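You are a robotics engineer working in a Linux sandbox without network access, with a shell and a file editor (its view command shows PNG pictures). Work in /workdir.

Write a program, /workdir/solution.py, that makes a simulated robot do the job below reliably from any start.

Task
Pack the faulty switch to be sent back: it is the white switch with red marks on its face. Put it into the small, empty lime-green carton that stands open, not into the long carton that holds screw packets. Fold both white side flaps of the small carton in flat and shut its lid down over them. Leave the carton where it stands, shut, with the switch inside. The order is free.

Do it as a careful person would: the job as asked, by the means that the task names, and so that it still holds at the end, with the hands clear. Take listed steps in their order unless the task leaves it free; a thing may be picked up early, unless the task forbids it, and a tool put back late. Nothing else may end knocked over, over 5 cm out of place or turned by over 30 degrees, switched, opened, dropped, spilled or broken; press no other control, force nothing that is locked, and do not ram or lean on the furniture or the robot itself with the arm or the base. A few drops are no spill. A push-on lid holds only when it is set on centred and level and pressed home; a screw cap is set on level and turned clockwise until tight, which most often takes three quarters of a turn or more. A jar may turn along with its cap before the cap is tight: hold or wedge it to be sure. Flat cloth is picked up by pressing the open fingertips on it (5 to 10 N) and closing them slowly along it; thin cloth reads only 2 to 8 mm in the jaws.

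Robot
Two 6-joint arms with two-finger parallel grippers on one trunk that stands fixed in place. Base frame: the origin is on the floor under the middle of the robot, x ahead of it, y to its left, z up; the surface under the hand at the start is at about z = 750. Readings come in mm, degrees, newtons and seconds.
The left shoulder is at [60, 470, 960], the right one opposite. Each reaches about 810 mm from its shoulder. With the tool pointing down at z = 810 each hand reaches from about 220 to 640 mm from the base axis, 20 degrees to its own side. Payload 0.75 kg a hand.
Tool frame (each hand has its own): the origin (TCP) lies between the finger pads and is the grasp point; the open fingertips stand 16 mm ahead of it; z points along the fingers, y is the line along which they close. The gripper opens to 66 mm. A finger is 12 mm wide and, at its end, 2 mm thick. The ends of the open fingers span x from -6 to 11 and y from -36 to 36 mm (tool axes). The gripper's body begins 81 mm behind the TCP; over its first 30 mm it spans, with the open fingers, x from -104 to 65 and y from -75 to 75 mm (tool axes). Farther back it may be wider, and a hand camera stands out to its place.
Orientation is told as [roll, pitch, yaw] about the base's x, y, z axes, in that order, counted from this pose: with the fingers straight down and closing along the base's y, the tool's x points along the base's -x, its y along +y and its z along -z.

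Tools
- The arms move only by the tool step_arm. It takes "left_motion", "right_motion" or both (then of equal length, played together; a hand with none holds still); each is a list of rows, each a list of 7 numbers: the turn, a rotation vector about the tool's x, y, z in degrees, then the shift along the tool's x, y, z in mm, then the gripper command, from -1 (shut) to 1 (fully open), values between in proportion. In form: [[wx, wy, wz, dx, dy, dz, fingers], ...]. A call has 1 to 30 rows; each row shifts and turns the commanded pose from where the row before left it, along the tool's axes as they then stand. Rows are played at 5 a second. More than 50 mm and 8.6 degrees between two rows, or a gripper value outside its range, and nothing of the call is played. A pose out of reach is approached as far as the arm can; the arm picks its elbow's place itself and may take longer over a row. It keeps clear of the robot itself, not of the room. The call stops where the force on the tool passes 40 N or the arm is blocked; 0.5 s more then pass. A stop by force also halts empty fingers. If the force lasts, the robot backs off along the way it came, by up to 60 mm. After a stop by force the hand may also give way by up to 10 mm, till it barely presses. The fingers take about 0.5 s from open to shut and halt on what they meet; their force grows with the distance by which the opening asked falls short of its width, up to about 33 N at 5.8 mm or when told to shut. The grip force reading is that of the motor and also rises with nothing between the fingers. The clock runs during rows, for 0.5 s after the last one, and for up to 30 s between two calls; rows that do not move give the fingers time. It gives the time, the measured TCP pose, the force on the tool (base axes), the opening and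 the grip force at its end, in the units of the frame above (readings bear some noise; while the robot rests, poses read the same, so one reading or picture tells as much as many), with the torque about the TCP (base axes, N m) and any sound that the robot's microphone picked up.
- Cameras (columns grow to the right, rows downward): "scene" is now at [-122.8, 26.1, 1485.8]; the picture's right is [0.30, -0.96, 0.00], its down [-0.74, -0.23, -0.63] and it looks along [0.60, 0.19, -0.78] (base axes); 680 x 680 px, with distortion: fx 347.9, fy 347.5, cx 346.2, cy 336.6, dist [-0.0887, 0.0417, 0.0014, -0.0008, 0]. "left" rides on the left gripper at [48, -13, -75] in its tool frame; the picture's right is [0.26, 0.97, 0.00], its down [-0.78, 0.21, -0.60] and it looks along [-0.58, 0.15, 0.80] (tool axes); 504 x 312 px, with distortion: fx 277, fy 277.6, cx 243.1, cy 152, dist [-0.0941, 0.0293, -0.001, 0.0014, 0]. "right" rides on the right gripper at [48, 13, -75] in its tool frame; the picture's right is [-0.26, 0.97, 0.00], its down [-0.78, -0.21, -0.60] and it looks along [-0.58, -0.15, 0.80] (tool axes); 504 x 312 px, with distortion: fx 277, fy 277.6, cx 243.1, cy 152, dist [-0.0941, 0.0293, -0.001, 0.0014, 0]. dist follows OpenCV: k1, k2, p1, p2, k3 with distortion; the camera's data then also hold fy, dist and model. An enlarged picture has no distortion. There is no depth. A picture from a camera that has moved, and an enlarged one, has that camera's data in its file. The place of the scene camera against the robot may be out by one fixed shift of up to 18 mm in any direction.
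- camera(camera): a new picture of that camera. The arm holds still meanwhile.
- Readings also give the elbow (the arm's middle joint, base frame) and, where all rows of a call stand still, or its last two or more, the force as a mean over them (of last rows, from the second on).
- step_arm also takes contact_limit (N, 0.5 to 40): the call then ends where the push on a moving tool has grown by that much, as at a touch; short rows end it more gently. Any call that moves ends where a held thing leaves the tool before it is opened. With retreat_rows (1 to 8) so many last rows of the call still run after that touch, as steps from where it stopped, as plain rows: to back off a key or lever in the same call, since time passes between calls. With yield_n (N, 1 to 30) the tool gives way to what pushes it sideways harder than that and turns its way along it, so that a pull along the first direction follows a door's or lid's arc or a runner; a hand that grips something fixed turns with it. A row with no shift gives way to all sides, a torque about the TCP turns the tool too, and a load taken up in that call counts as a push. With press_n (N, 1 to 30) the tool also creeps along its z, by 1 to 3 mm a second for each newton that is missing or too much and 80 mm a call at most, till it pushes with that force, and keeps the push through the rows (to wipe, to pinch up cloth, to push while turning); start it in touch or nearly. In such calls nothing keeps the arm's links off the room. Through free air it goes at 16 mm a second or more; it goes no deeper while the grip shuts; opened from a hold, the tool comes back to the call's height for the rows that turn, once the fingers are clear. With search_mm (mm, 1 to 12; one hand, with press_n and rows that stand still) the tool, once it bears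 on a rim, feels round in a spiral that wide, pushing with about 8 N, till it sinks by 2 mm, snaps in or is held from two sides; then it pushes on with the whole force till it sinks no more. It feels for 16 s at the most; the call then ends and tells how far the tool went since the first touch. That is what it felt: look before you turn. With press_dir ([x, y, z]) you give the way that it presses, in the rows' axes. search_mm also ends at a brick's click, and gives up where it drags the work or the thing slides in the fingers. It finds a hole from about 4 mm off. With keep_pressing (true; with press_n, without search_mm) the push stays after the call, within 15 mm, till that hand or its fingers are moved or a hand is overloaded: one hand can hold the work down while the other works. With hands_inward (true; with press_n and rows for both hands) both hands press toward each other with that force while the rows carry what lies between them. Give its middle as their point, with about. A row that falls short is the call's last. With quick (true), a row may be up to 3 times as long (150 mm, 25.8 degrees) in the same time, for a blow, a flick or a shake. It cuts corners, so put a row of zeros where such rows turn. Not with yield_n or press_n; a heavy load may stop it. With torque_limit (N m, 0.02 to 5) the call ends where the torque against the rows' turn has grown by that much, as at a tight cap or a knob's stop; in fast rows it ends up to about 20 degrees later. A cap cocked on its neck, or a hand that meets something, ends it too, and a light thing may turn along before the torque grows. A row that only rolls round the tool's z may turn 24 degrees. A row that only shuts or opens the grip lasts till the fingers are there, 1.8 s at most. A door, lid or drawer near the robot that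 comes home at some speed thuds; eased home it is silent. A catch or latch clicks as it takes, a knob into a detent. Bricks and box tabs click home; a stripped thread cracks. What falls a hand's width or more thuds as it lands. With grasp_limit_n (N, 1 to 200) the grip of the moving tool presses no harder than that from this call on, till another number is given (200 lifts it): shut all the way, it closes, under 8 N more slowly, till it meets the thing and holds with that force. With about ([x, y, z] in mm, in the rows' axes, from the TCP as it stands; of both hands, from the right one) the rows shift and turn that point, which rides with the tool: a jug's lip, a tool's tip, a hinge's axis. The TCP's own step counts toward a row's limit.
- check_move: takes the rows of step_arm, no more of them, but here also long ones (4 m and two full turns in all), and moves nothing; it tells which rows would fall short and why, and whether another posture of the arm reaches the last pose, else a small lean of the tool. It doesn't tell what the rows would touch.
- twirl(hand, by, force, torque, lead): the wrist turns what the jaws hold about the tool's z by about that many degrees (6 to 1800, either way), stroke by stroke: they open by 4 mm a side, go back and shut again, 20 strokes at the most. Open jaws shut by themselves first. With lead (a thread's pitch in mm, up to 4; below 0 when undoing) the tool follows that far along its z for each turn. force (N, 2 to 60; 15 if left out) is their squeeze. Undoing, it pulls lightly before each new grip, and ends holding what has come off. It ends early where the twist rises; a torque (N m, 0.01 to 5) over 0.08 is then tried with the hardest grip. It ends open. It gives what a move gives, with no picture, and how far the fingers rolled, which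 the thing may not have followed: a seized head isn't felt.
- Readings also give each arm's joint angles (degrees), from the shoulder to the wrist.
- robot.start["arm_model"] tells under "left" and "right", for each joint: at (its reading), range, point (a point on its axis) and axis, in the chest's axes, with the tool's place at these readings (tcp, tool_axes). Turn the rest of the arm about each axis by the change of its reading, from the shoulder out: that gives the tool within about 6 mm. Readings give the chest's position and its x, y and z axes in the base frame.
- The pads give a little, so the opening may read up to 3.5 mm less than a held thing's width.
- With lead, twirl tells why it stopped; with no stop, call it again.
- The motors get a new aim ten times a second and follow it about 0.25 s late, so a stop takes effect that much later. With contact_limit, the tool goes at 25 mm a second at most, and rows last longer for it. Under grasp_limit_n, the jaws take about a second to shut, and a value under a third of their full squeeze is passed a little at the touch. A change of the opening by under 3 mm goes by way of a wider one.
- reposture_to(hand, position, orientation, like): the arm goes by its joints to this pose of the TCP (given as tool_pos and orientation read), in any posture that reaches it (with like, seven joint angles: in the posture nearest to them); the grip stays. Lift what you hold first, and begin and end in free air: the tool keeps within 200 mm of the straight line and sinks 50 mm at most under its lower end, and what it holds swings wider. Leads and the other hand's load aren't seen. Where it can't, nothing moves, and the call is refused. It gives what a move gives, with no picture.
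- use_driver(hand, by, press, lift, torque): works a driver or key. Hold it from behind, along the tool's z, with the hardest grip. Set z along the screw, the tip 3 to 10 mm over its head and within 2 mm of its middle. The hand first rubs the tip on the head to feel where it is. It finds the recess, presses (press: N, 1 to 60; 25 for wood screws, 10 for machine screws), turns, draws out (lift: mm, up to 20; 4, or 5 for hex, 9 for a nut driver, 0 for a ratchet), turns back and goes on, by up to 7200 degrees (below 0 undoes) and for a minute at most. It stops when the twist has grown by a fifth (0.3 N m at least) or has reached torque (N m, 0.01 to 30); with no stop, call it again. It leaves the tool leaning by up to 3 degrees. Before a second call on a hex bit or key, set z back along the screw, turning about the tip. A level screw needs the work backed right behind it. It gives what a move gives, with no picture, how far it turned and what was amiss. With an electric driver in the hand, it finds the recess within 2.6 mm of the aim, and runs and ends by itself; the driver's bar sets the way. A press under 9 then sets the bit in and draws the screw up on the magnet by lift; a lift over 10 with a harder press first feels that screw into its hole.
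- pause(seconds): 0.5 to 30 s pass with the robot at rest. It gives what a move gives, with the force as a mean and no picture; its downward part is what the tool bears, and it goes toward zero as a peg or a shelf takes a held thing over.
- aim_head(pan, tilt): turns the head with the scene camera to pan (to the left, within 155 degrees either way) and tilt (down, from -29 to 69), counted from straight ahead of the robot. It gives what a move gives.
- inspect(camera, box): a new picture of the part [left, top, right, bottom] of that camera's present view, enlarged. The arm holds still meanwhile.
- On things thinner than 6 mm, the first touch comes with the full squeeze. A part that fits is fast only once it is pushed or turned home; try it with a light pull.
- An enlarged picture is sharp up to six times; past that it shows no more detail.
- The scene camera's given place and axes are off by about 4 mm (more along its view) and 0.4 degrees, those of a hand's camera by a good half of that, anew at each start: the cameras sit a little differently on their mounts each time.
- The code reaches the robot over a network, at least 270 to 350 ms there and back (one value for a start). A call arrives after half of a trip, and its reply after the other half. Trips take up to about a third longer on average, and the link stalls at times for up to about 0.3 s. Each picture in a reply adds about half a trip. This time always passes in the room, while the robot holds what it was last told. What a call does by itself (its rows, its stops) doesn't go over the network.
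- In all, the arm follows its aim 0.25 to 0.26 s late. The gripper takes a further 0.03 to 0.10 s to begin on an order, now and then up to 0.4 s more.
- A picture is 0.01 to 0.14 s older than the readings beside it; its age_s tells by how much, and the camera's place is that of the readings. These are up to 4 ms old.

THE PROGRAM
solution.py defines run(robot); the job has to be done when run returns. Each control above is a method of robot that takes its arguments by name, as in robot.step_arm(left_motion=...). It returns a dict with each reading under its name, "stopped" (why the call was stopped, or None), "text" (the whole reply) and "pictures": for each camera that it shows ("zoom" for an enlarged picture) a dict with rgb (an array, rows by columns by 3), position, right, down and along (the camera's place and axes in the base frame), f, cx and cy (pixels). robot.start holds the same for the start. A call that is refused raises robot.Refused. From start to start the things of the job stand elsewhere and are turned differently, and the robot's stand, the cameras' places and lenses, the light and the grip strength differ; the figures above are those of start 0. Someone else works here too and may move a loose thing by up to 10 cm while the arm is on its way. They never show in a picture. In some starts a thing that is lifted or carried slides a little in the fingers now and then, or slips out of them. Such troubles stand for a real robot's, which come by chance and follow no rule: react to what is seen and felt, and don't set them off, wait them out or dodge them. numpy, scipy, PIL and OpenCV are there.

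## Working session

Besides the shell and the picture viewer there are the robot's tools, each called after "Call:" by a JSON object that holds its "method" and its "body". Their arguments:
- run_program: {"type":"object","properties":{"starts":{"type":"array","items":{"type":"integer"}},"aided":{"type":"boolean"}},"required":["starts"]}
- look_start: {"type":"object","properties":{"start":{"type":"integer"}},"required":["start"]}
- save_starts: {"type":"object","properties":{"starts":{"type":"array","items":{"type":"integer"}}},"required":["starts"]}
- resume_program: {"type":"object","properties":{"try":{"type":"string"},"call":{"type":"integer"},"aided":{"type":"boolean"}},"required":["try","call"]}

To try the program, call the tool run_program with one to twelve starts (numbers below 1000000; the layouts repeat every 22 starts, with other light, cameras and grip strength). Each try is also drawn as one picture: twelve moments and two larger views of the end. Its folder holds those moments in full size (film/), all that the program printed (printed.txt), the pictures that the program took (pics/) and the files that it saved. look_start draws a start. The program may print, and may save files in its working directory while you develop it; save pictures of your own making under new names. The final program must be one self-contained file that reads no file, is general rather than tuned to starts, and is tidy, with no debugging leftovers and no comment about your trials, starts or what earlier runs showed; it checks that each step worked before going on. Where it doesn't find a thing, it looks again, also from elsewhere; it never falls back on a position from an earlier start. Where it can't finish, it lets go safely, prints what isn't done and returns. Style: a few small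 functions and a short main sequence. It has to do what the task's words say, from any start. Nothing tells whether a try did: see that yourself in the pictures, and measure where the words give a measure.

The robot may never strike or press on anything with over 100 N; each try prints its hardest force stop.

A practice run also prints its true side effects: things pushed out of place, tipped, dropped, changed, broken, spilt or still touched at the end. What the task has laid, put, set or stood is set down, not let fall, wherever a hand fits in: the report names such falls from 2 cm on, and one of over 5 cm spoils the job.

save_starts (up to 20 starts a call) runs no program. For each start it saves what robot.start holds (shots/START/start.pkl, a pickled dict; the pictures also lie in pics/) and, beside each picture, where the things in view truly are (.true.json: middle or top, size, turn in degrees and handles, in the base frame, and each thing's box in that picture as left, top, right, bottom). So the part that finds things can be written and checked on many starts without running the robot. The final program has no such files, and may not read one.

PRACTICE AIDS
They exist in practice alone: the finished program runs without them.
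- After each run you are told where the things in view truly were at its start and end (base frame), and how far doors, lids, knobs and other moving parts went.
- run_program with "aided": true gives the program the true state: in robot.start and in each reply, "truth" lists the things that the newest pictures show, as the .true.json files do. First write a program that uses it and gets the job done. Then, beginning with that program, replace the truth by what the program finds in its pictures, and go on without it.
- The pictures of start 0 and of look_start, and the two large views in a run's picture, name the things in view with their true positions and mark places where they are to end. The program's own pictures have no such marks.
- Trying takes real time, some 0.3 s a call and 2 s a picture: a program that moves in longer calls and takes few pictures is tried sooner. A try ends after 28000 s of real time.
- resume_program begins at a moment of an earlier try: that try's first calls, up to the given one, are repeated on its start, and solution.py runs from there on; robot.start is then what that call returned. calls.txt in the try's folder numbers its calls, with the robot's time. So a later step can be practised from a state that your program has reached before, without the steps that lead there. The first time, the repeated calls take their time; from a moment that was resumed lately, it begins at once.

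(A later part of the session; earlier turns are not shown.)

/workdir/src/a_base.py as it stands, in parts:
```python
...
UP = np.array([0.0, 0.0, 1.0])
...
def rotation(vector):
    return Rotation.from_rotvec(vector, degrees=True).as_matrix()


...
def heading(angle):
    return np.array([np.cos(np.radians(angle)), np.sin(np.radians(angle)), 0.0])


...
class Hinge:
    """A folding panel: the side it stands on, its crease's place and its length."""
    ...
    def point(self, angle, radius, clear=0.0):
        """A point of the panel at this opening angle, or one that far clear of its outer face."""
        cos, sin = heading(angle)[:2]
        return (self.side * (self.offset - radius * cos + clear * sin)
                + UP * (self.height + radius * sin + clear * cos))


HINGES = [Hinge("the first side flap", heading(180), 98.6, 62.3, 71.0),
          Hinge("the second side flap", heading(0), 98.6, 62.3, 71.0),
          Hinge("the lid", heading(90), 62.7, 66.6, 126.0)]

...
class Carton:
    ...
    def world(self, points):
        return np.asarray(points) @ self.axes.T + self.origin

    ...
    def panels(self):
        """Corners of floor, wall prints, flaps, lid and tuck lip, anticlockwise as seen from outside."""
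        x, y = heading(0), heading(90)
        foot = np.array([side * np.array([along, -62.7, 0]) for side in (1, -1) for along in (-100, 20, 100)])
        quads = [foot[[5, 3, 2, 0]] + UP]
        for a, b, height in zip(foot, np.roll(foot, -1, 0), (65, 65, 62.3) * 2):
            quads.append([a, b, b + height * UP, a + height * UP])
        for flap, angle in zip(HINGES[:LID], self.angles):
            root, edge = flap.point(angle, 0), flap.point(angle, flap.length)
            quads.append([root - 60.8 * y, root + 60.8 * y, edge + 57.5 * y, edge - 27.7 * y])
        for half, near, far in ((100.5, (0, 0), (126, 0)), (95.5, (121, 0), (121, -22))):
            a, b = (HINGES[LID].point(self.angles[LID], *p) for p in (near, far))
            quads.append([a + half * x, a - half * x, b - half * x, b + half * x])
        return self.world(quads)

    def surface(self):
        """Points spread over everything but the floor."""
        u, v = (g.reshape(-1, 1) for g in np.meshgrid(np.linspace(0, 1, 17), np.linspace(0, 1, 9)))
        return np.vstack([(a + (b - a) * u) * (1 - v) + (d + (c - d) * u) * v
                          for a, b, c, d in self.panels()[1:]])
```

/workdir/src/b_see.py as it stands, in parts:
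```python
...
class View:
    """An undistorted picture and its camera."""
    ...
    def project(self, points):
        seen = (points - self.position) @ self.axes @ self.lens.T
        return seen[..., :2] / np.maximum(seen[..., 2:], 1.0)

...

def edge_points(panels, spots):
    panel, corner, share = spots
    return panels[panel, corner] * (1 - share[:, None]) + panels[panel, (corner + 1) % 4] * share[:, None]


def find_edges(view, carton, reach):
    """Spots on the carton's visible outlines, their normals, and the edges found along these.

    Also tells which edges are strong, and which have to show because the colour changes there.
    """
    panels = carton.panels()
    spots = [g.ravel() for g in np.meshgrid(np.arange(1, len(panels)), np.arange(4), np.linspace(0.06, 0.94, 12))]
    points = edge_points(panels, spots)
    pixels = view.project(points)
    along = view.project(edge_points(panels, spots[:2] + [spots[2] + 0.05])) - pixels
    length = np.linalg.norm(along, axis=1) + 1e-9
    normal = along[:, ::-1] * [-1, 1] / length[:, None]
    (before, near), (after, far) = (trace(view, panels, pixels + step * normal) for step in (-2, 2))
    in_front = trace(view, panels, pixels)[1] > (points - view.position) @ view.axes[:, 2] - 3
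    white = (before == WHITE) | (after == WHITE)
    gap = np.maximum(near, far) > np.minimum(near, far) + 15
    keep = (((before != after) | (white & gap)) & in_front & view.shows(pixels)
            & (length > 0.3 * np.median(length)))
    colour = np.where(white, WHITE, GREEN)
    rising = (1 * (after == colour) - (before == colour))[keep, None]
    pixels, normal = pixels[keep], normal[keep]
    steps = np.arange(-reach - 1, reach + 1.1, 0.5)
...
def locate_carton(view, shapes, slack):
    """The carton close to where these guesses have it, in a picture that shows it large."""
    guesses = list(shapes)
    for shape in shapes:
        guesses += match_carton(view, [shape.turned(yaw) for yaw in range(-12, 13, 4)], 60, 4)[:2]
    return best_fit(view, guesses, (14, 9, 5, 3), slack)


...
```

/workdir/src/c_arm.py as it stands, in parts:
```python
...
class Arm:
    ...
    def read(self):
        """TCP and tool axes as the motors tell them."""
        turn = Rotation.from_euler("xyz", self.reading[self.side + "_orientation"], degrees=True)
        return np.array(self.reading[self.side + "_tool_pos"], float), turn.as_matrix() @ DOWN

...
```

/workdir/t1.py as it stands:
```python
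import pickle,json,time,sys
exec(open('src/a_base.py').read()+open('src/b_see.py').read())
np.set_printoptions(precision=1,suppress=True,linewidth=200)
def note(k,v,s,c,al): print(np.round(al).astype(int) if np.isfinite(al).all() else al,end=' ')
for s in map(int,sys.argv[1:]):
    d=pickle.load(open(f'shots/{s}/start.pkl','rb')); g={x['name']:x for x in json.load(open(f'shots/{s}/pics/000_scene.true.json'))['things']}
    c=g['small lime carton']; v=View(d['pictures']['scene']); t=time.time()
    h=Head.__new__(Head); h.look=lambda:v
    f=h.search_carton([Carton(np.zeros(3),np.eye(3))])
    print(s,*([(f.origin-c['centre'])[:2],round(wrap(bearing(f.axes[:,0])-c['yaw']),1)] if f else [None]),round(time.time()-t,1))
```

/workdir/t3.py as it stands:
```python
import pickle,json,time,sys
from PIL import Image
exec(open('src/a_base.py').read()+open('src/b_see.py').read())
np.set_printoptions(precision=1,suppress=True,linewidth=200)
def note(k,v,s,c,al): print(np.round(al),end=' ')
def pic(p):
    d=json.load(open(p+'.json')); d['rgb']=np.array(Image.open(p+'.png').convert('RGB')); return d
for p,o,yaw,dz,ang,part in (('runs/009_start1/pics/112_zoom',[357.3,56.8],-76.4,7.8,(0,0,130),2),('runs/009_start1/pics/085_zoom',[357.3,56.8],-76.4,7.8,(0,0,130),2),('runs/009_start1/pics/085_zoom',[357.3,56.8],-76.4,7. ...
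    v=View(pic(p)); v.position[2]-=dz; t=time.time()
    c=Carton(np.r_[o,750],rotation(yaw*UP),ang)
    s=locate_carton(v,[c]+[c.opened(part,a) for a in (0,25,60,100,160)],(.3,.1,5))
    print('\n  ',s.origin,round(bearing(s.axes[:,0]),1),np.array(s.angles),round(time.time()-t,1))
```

View /tmp/m.png

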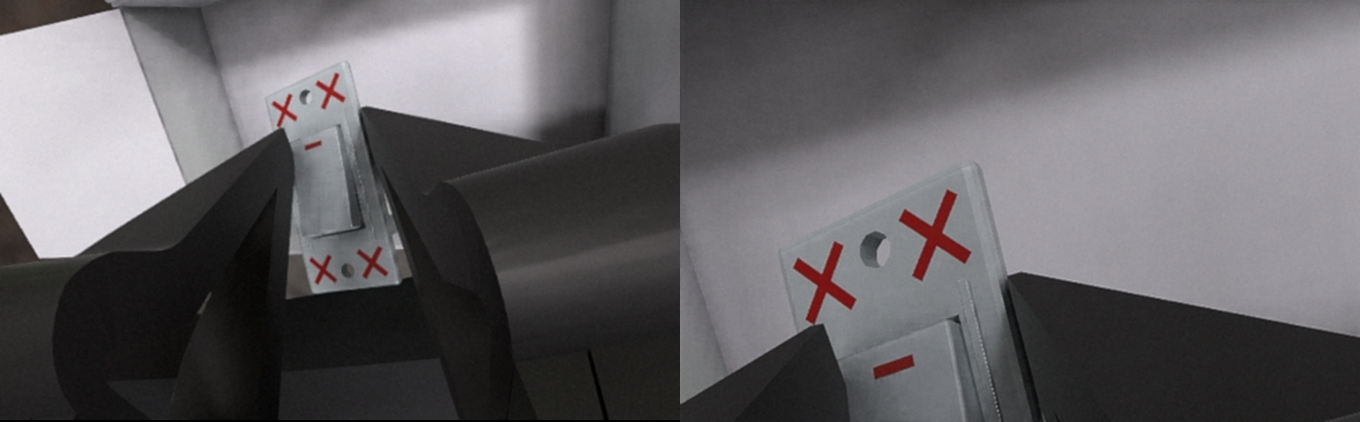

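```bash
cd /workdir && cat > t5.py <<'E'
exec(open('t3.py').read().split("for p,o,yaw")[0])
import glob,re
def note(*a): pass
names='hx hy wh fo fh fl r1 r2 t1 t2 lo lh ll lx pr pl px sp ft'.split()
G0=np.array([100,62.7,65,98.6,62.3,71,60.8,60.8,57.5,27.7,62.7,66.6,126,100.5,121,22,95.5,20,0.])
G=G0.copy()
def panels(self):
    hx,hy,wh,fo,fh,fl,r1,r2,t1,t2,lo,lh,ll,lx,pr,pl,px,sp,ft=G
    x,y=heading(0),heading(90)
    foot=np.array([s*np.array([a,-hy,0]) for s in(1,-1) for a in(-hx,sp,hx)])
    q=[foot[[5,3,2,0]]+UP]
    for a,b,h in zip(foot,np.roll(foot,-1,0),(wh,wh,fh)*2): q.append([a,b,b+h*UP,a+h*UP])
    for k in range(2):
        f=Hinge('',HINGES[k].side,fo,fh,fl); r,e=f.point(self.angles[k],0,ft),f.point(self.angles[k],fl,ft)
        q.append([r-r1*y,r+r2*y,e+t1*y,e-t2*y])
    L=Hinge('',y,lo,lh,ll)
    for half,n,f in((lx,(0,0),(ll,0)),(px,(pr,0),(pr,-pl))):
        a,b=(L.point(self.angles[2],*p) for p in(n,f)); q.append([a+half*x,a-half*x,b-half*x,b+half*x])
    return self.world(q)
Carton.panels=panels
O=130.1
data=[]
def add(run,o,yaw,dz,items):
    zs=sorted(glob.glob(f'runs/{run}/pics/*_zoom.json'))
    for k,ang in items:
        v=View(pic(zs[k][:-5])); v.position[2]-=dz
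        s=locate_carton(v,[Carton(np.r_[o,750],rotation(yaw*UP),ang)],(5,.3,.01))
        print(zs[k],s and s.origin)
        if s: data.append([v,s])
A,B,C,D=(O,O,O),(0,O,130.3),(0,0,130.7),(0,0,0)
add('009_start1',[358,57],-76.4,7.8,[(0,A),(2,B),(3,C),(4,D)])
add('008_start7',[332,-28],31,18.2,[(0,A),(3,B),(4,C),(5,D)])
add('010_start6',[284,108],-100.7,2.4,[(0,A),(-1,C),(-7,B)])
add('010_start8',[381,122.5],115.5,9.8,[(-1,B)])
add('010_start9',[415,245.9],-165,3,[(0,A)])
add('009_start14',[361,255.8],-39.6,0,[(0,A)])
l=[x for x in open('runs/010_start21/log.txt') if x.startswith('fit 2 ')][0]; v=[float(x) for x in re.findall(r'-?\d+\.?\d*',l)]
add('010_start21',v[2:4],v[5],v[4]-750,[(0,A),(-1,D),(-2,C),(-4,B)])
for reach in (5,4,3,3):
    E=[find_edges(v,c,reach) for v,c in data]
    def cs(p): return [Carton(c.origin+q[:3],rotation(q[3:])@c.axes,c.angles) for (v,c),q in zip(data,p[len(G):].reshape(-1,6))]
    def cost(p):
        G[:]=p[:len(G)]; out=[(G-G0)/2]
        for (v,_),c,(sp,n,f,st,due) in zip(data,cs(p),E):
            m=((v.project(edge_points(c.panels(),sp))-f)*n).sum(1)*st
            out.append(m/(1+(m/1.5)**2)**.4)
        out.append((p[len(G):].reshape(-1,6)/[99,99,3,.3,.3,99]).ravel())
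        return np.concatenate(out)
    r=least_squares(cost,np.r_[G,np.zeros(6*len(data))],max_nfev=6); cost(r.x)
    for d,c in zip(data,cs(r.x)): d[1]=c
    print(round(r.cost),dict(zip(names,G.round(1).tolist())))
print([round(c.origin[2]-750,1) for v,c in data])
E
time python3 t5.py 2>&1 | tail -26
```

```text
runs/009_start1/pics/007_zoom.json [358.3  57.5 750.7]
runs/009_start1/pics/065_zoom.json [358.2  57.7 751.5]
runs/009_start1/pics/085_zoom.json [357.7  57.5 753.4]
runs/009_start1/pics/112_zoom.json [354.5  55.5 753.1]
runs/008_start7/pics/007_zoom.json [331.5 -28.1 750.9]
runs/008_start7/pics/066_zoom.json [331.5 -28.3 750.3]
runs/008_start7/pics/088_zoom.json [332.5 -30.  752.1]
runs/008_start7/pics/111_zoom.json [335.5 -34.  750. ]
runs/010_start6/pics/007_zoom.json [284.  107.7 750.1]
runs/010_start6/pics/171_zoom.json [284.8 109.8 751.5]
runs/010_start6/pics/098_zoom.json [284.1 107.3 750.9]
runs/010_start8/pics/226_zoom.json [380.3 120.9 752.4]
runs/010_start9/pics/006_zoom.json [415.1 246.5 750.5]
runs/009_start14/pics/006_zoom.json [362.1 256.4 748.6]
runs/010_start21/pics/007_zoom.json [307.6 -93.3 751.9]
runs/010_start21/pics/128_zoom.json [309.7 -94.1 754.4]
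runs/010_start21/pics/102_zoom.json [307.6 -93.2 753. ]
runs/010_start21/pics/077_zoom.json [307.9 -93.4 751.4]
1023 {'hx': 100.5, 'hy': 62.0, 'wh': 64.0, 'fo': 99.6, 'fh': 62.4, 'fl': 69.7, 'r1': 59.1, 'r2': 61.3, 't1': 58.1, 't2': 26.7, 'lo': 62.6, 'lh': 64.4, 'll': 127.3, 'lx': 100.7, 'pr': 123.3, 'pl': 21.7, 'px': 94.9, 'sp': 19.8, 'ft': 0.1}
965 {'hx': 100.4, 'hy': 61.9, 'wh': 64.8, 'fo': 99.7, 'fh': 63.3, 'fl': 69.6, 'r1': 59.1, 'r2': 61.0, 't1': 57.9, 't2': 26.8, 'lo': 62.4, 'lh': 65.0, 'll': 126.9, 'lx': 100.5, 'pr': 123.3, 'pl': 21.5, 'px': 94.5, 'sp': 19.7, 'ft': -0.0}
883 {'hx': 100.2, 'hy': 61.9, 'wh': 65.4, 'fo': 99.6, 'fh': 63.8, 'fl': 69.6, 'r1': 59.1, 'r2': 60.9, 't1': 57.9, 't2': 26.8, 'lo': 62.3, 'lh': 65.4, 'll': 126.5, 'lx': 100.4, 'pr': 123.3, 'pl': 21.3, 'px': 94.3, 'sp': 19.7, 'ft': 0.0}
827 {'hx': 100.3, 'hy': 61.9, 'wh': 64.6, 'fo': 99.8, 'fh': 63.1, 'fl': 69.7, 'r1': 59.0, 'r2': 61.1, 't1': 58.1, 't2': 26.6, 'lo': 62.4, 'lh': 64.7, 'll': 126.9, 'lx': 100.5, 'pr': 123.3, 'pl': 21.4, 'px': 94.6, 'sp': 19.7, 'ft': -0.0}
[np.float64(0.0), np.float64(0.8), np.float64(1.2), np.float64(7.4), np.float64(1.3), np.float64(-1.6), np.float64(-0.9), np.float64(2.2), np.float64(-0.7), np.float64(0.2), np.float64(-0.1), np.float64(2.8), np.float64(0.3), np.float64(-1.5), np.float64(2.5), np.float64(7.5), np.float64(3.6), np.float64(3.2)]
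real	0m22.277s
user	0m26.422s
sys	0m0.412s
```

```bash
cd /workdir && python3 - <<'E'
a=open('src/a_base.py').read()
a=a.replace("98.6, 62.3, 71.0","99.6, 63.5, 69.7").replace("62.7, 66.6, 126.0","62.4, 65.8, 126.5")
a=a.replace("[along, -62.7, 0]","[along, -62.0, 0]").replace("(65, 65, 62.3) * 2","(65, 65, 63.5) * 2")
a=a.replace("[root - 60.8 * y, root + 60.8 * y, edge + 57.5 * y, edge - 27.7 * y]","[root - 59 * y, root + 61 * y, edge + 58 * y, edge - 26.7 * y]")
a=a.replace("((100.5, (0, 0), (126, 0)), (95.5, (121, 0), (121, -22)))","((100.5, (0, 0), (126.5, 0)), (94.5, (123.3, 0), (123.3, -21.4)))")
a=a.replace("LID = 2\n","FLAP_PANELS = (7, 8)\nLID = 2\n")
i=a.index("    def surface(self):")
a=a[:i]+'''    def surface(self):
        """Points spread over everything but the floor."""
        points = []
        for a, b, c, d in self.panels()[1:]:
            counts = [int(np.linalg.norm(side) / 13) + 2 for side in (b - a, d - a)]
            points += list(np.linspace(np.linspace(a, b, counts[0]), np.linspace(d, c, counts[0]), counts[1]))
        return np.vstack(points)


'''
open('src/a_base.py','w').write(a)

b=open('src/b_see.py').read()
b=b.replace('''def edge_points(panels, spots):''','''def edge_on(view, panel):
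    normal, sight = np.cross(panel[1] - panel[0], panel[3] - panel[0]), panel[0] - view.position
    return abs(normal @ sight) < 0.12 * np.linalg.norm(normal) * np.linalg.norm(sight)


def edge_points(panels, spots):''')
b=b.replace('''    spots = [g.ravel() for g in np.meshgrid(np.arange(1, len(panels)), np.arange(4), np.linspace(0.06, 0.94, 12))]
''','''    telling = [i for i in range(1, len(panels)) if not (i in FLAP_PANELS and edge_on(view, panels[i]))]
    spots = [g.ravel() for g in np.meshgrid(telling, np.arange(4), np.linspace(0.06, 0.94, 12))]
''')
open('src/b_see.py','w').write(b)
t=open('t3.py').read()
t=t.replace("for p,o,yaw,dz,ang,part in (","for p,o,yaw,dz,ang,part in (('runs/010_start6/pics/171_zoom',[284,108],-100.7,2.4,(0,130,130),1),('runs/010_start8/pics/226_zoom',[381,122.5],115.5,9.8,(130,130,130),0),('runs/010_start21/pics/128_zoom',[308,-93],70,8,(0,0,130),2),")
t=t.replace("print('\\n  ',","print('\\n  ',p[5:],")
open('t3.py','w').write(t)
E
grep "^fit 2 " runs/010_start21/log.txt; python3 t3.py
```

```text
fit 2 120.5 [309.2 -93.7 754.4] 70.2 [130.7 131.9 130.6] [120. 118. 119.]
[106. 210. 210. 176. 142. 107. 106.  36. 210. 136. 210. 136. 178. 100. 142.  74. 107.  32.] 
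   010_start6/pics/171_zoom [284.2 109.7 750.3] -100.7 [  0.9   0.8 129.8] 1.9
[102. 164. 170. 135. 100. 102.  96. 104. 164. 168. 177. 176. 134. 137.  96.  96. 102.  98.] 
   010_start8/pics/226_zoom [381.9 120.9 750.5] 115.1 [  1.3 131.2 131.2] 2.1
[ -64.   42.   14.  -11.    8. -120. -214. -231.   42.   39.   16.   16.  -11.   -8. -156. -148. -196. -174.] 
   010_start21/pics/128_zoom [309.5 -94.1 750.6] 70.2 [-0.2  0.  -0.1] 1.8
[ -26.   20.   -2.  -70.  -28.  -30. -236. -284.   20.   30. -120.  -25. -283. -286. -313. -254. -250. -258.] 
   009_start1/pics/112_zoom [356.8  55.9 750.4] -76.3 [0.  0.  1.2] 1.9
[ 158.  -78.  -41.   39.   80.  116.  158.  156. -179.  -inf  -36.  -40.   46.   50.   82.   82.  116.  114.] 
   009_start1/pics/085_zoom [358.4  57.3 750.3] -76.6 [  0.2   0.8 130.8] 1.8
[ 76. 158. 158. 120.  76.  82.  82.  82. 158. 156. 156. 162. 126. 114.  79.  79.  75.  75.] 
   009_start1/pics/085_zoom [358.4  57.3 750.3] -76.6 [  0.2   1.4 130.8] 2.6
[149.  76.  76.  73.  76.  79. 148. 148.  74.  74.  74.  74.  73.  67.  74.  74.  80. 146.] 
   009_start1/pics/065_zoom [358.8  57.5 750. ] -76.5 [  0.3 131.  128.4] 2.3
[-142.   95.   36.   38.  -74. -126. -279. -292.   92.   95.   36.   42. -283. -230. -340. -336. -272. -264.] 
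   008_start7/pics/111_zoom [334.1 -33.6 750.1] 32.3 [-1.   0.   0.7] 1.9
[ 95. 232. 232. 144. 100.  84.  84. 102. 234. 232. 232. 232. 144. 142.  95. 100.  92.  88.] 
   008_start7/pics/088_zoom [333.5 -31.  750. ] 31.3 [ -0.1   0.4 131. ] 2.0
[153. 184. 210. 188. 183. 127. 155. 140. 210. 210. 207. 210. 191. 176. 183. 170. 127. 132.] 
   008_start7/pics/066_zoom [332.2 -28.6 749.9] 31.4 [  0.4 129.5 130.7] 2.2
```

```bash
cd /workdir && cat > t4.py <<'E'
exec(open('t3.py').read().split("for p,o,yaw")[0])
ims=[]
for p,o,yaw,dz,ang in (('runs/009_start1/pics/112_zoom',[356.8,55.9],-76.3,7.4,(0,0,1)),('runs/010_start21/pics/128_zoom',[309.5,-94.1],70.2,7.4,(0,0,0))):
    v=View(pic(p)); v.position[2]-=dz
    c=Carton(np.r_[o,750],rotation(yaw*UP),ang)
    m=v.project(c.origin+30*UP).astype(int); K=2
    im=cv2.resize(np.ascontiguousarray(v.rgb.astype(np.uint8)),None,fx=K,fy=K,interpolation=cv2.INTER_CUBIC)
    sp,n,f,st,due=find_edges(v,c,3); px=v.project(edge_points(c.panels(),sp)); ok=st&(abs(((px-f)*n).sum(1))<1.3)
    for q,k in zip(px,ok): cv2.circle(im,tuple(np.round(q*K+.5).astype(int)),2,(0,0,255) if k else (255,0,0),-1)
    ims.append(im[(m[1]-140)*K:(m[1]+140)*K,(m[0]-180)*K:(m[0]+180)*K])
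cv2.imwrite('/tmp/m.png',np.hstack(ims)[...,::-1])
E
python3 t4.py
```

```text
(no output)
```

View /tmp/m.png

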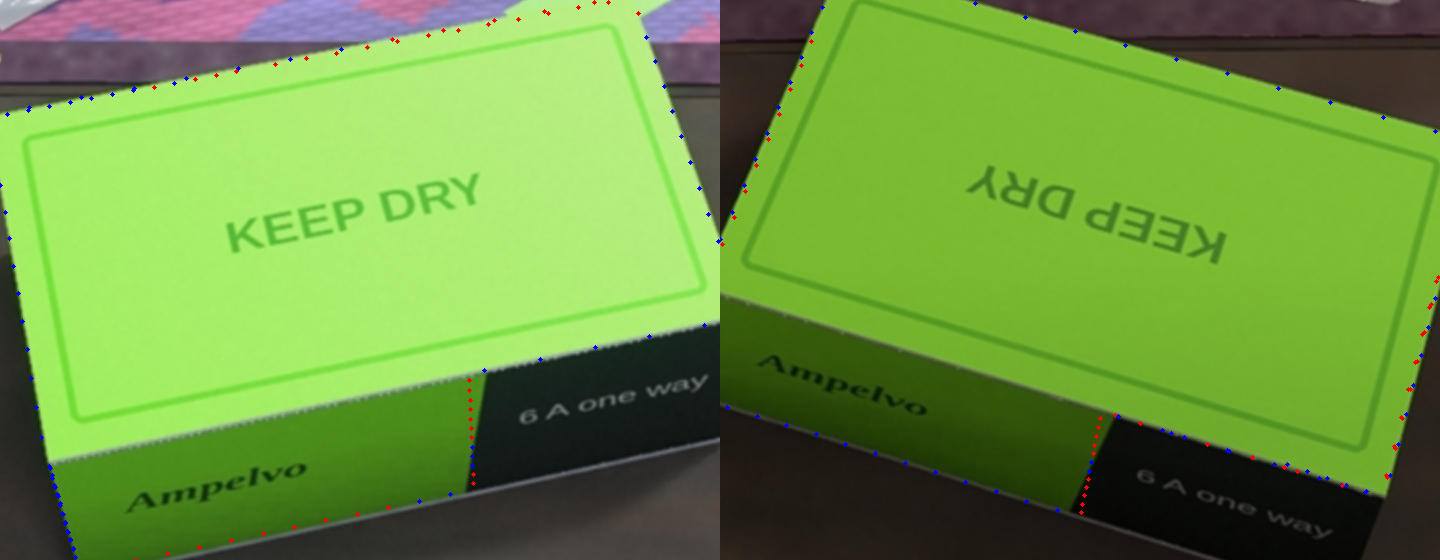

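```bash
cd /workdir && python3 - <<'E'
a=open('src/a_base.py').read()
a=a.replace("62.4, 65.8, 126.5","62.0, 65.3, 126.5")
a=a.replace("((100.5, (0, 0), (126.5, 0)), (94.5, (123.3, 0), (123.3, -21.4)))","((100.3, (0, 1.2), (126, 1.2)), (94.5, (123, 0), (123, -21.4)))")
old=a[a.index("        foot = np.array([side"):a.index("        for flap, angle in zip(HINGES")]
a=a.replace(old,'''        foot, rim = (np.array([(side * along, side * -62, height) for side in (1, -1) for along in (-100, split, 100)])
                     for split, height in ((18, 0), (25, 64.3)))
        quads = [foot[[5, 3, 2, 0]] + UP] + [[foot[i], foot[i - 5], rim[i - 5], rim[i]] for i in range(6)]
''')
open('src/a_base.py','w').write(a)
b=open('src/b_see.py').read()
b=b.replace("@ view.axes[:, 2] - 3","@ view.axes[:, 2] - 1")
open('src/b_see.py','w').write(b)
E
python3 t3.py; python3 t1.py $(seq 1 3 39)
```

```text
[ 84. 196. 149. 152. 132.  80.  32.  63. 196. 146. 144. 146. 152. 123.  63.  58.  34.  34.] 
   010_start6/pics/171_zoom [284.4 109.7 750.5] -100.7 [  0.5  -0.1 130.6] 3.0
[116. 164. 167. 137.  88. 105. 102. 112. 162. 164. 167. 168. 136. 134.  84.  98. 106.  99.] 
   010_start8/pics/226_zoom [382.2 121.1 750.5] 115.1 [  0.7 131.3 131.6] 2.8
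[ -90.   74.   62.   40.   40. -118. -217. -238.   71.   76.   51.   54.   20. -125. -144. -134.  -inf -173.] 
   010_start21/pics/128_zoom [309.9 -93.8 750. ] 69.8 [ 2.5  0.  -0.2] 2.7
[  14.   83.   80.  -74.  -30.   21. -252. -266.   88.   92.   80.  -64. -280. -314. -320. -312. -256. -238.] 
   009_start1/pics/112_zoom [356.3  56.1 750.2] -75.9 [0.  0.  0.9] 2.8
[194.  -2.  38.  89. 146. 136. 188. 191.   6. -inf  39.  40.  80.  84. 144. 148. 136. 141.] 
   009_start1/pics/085_zoom [358.9  57.5 750.6] -76.6 [ -0.9   0.2 129.5] 2.3
[120. 194. 194. 154. 116. 122. 122. 120. 188. 191. 186. 188. 154. 150. 114. 114. 110. 112.] 
   009_start1/pics/085_zoom [358.9  57.5 750.6] -76.6 [ -0.9   0.2 129.5] 2.3
[182.  96.  94.  92. 112. 122. 185. 185. 114. 110. 112. 115. 114. 108. 112. 112. 122. 182.] 
   009_start1/pics/065_zoom [359.2  57.7 750.2] -76.6 [ -0.9 131.1 129.3] 2.5
[-162.   70.   12.  -12. -124. -132. -320. -310.   75.   78.   12.   15. -258. -220. -312. -328. -264. -288.] 
   008_start7/pics/111_zoom [334.2 -33.6 750.1] 32.2 [0.  0.  0.5] 2.3
[ 96. 231. 231. 146. 109. 116. 106. 102. 236. 236. 236. 228. 150. 146. 112. 102. 106. 106.] 
   008_start7/pics/088_zoom [333.6 -31.2 750. ] 31.3 [ -0.5   0.1 131.4] 2.2
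[ 116.  204.  200.  181.  186.   88.  107.  132.  200.  200.  200.  200.  184.  181.  188.  186.   82. -141.] 
   008_start7/pics/066_zoom [332.4 -28.8 749.9] 31.4 [ -0.2 130.5 131.1] 2.2
[170 166 164 167 172 -55] 1 [-17.3  -2.3] -1.0 2.2
[208 206 204 206 198 202] 4 [-7.8  3.2] 0.4 1.7
[ 228  220  212 -183 -136  220] 7 [0.  5.7] -0.8 1.7
[302 306 302 302 306 310] 10 [0.1 0.6] 0.3 1.5
[206 219 202 -48 205 207] 13 [-4.   2.6] 0.4 1.7
[216 220 216 226 217 218] 16 [10.3 -6.4] -0.2 1.5
[195 197 202 183 205 -64] 19 [ -8.6 -12.9] -0.0 1.4
[ -66  -80  226 -206  -65  -96] 22 [12.7  6. ] -0.2 1.5
[274 260 266 252 278 253] 25 [ -6.9 -10.9] 0.4 1.6
[234 236 236 236 230 236] 28 [ 3.3 -0.6] 0.2 1.5
[ 237   -2   -7 -126   -9    0] 31 [-5.6  3.6] 0.9 1.4
[ 242  243  244  244  244 -210] 34 [  5.9 -10.2] -0.4 1.6
[240 232 227 234 242 -34] 37 [ 8.4 -3.2] -0.1 2.3
```

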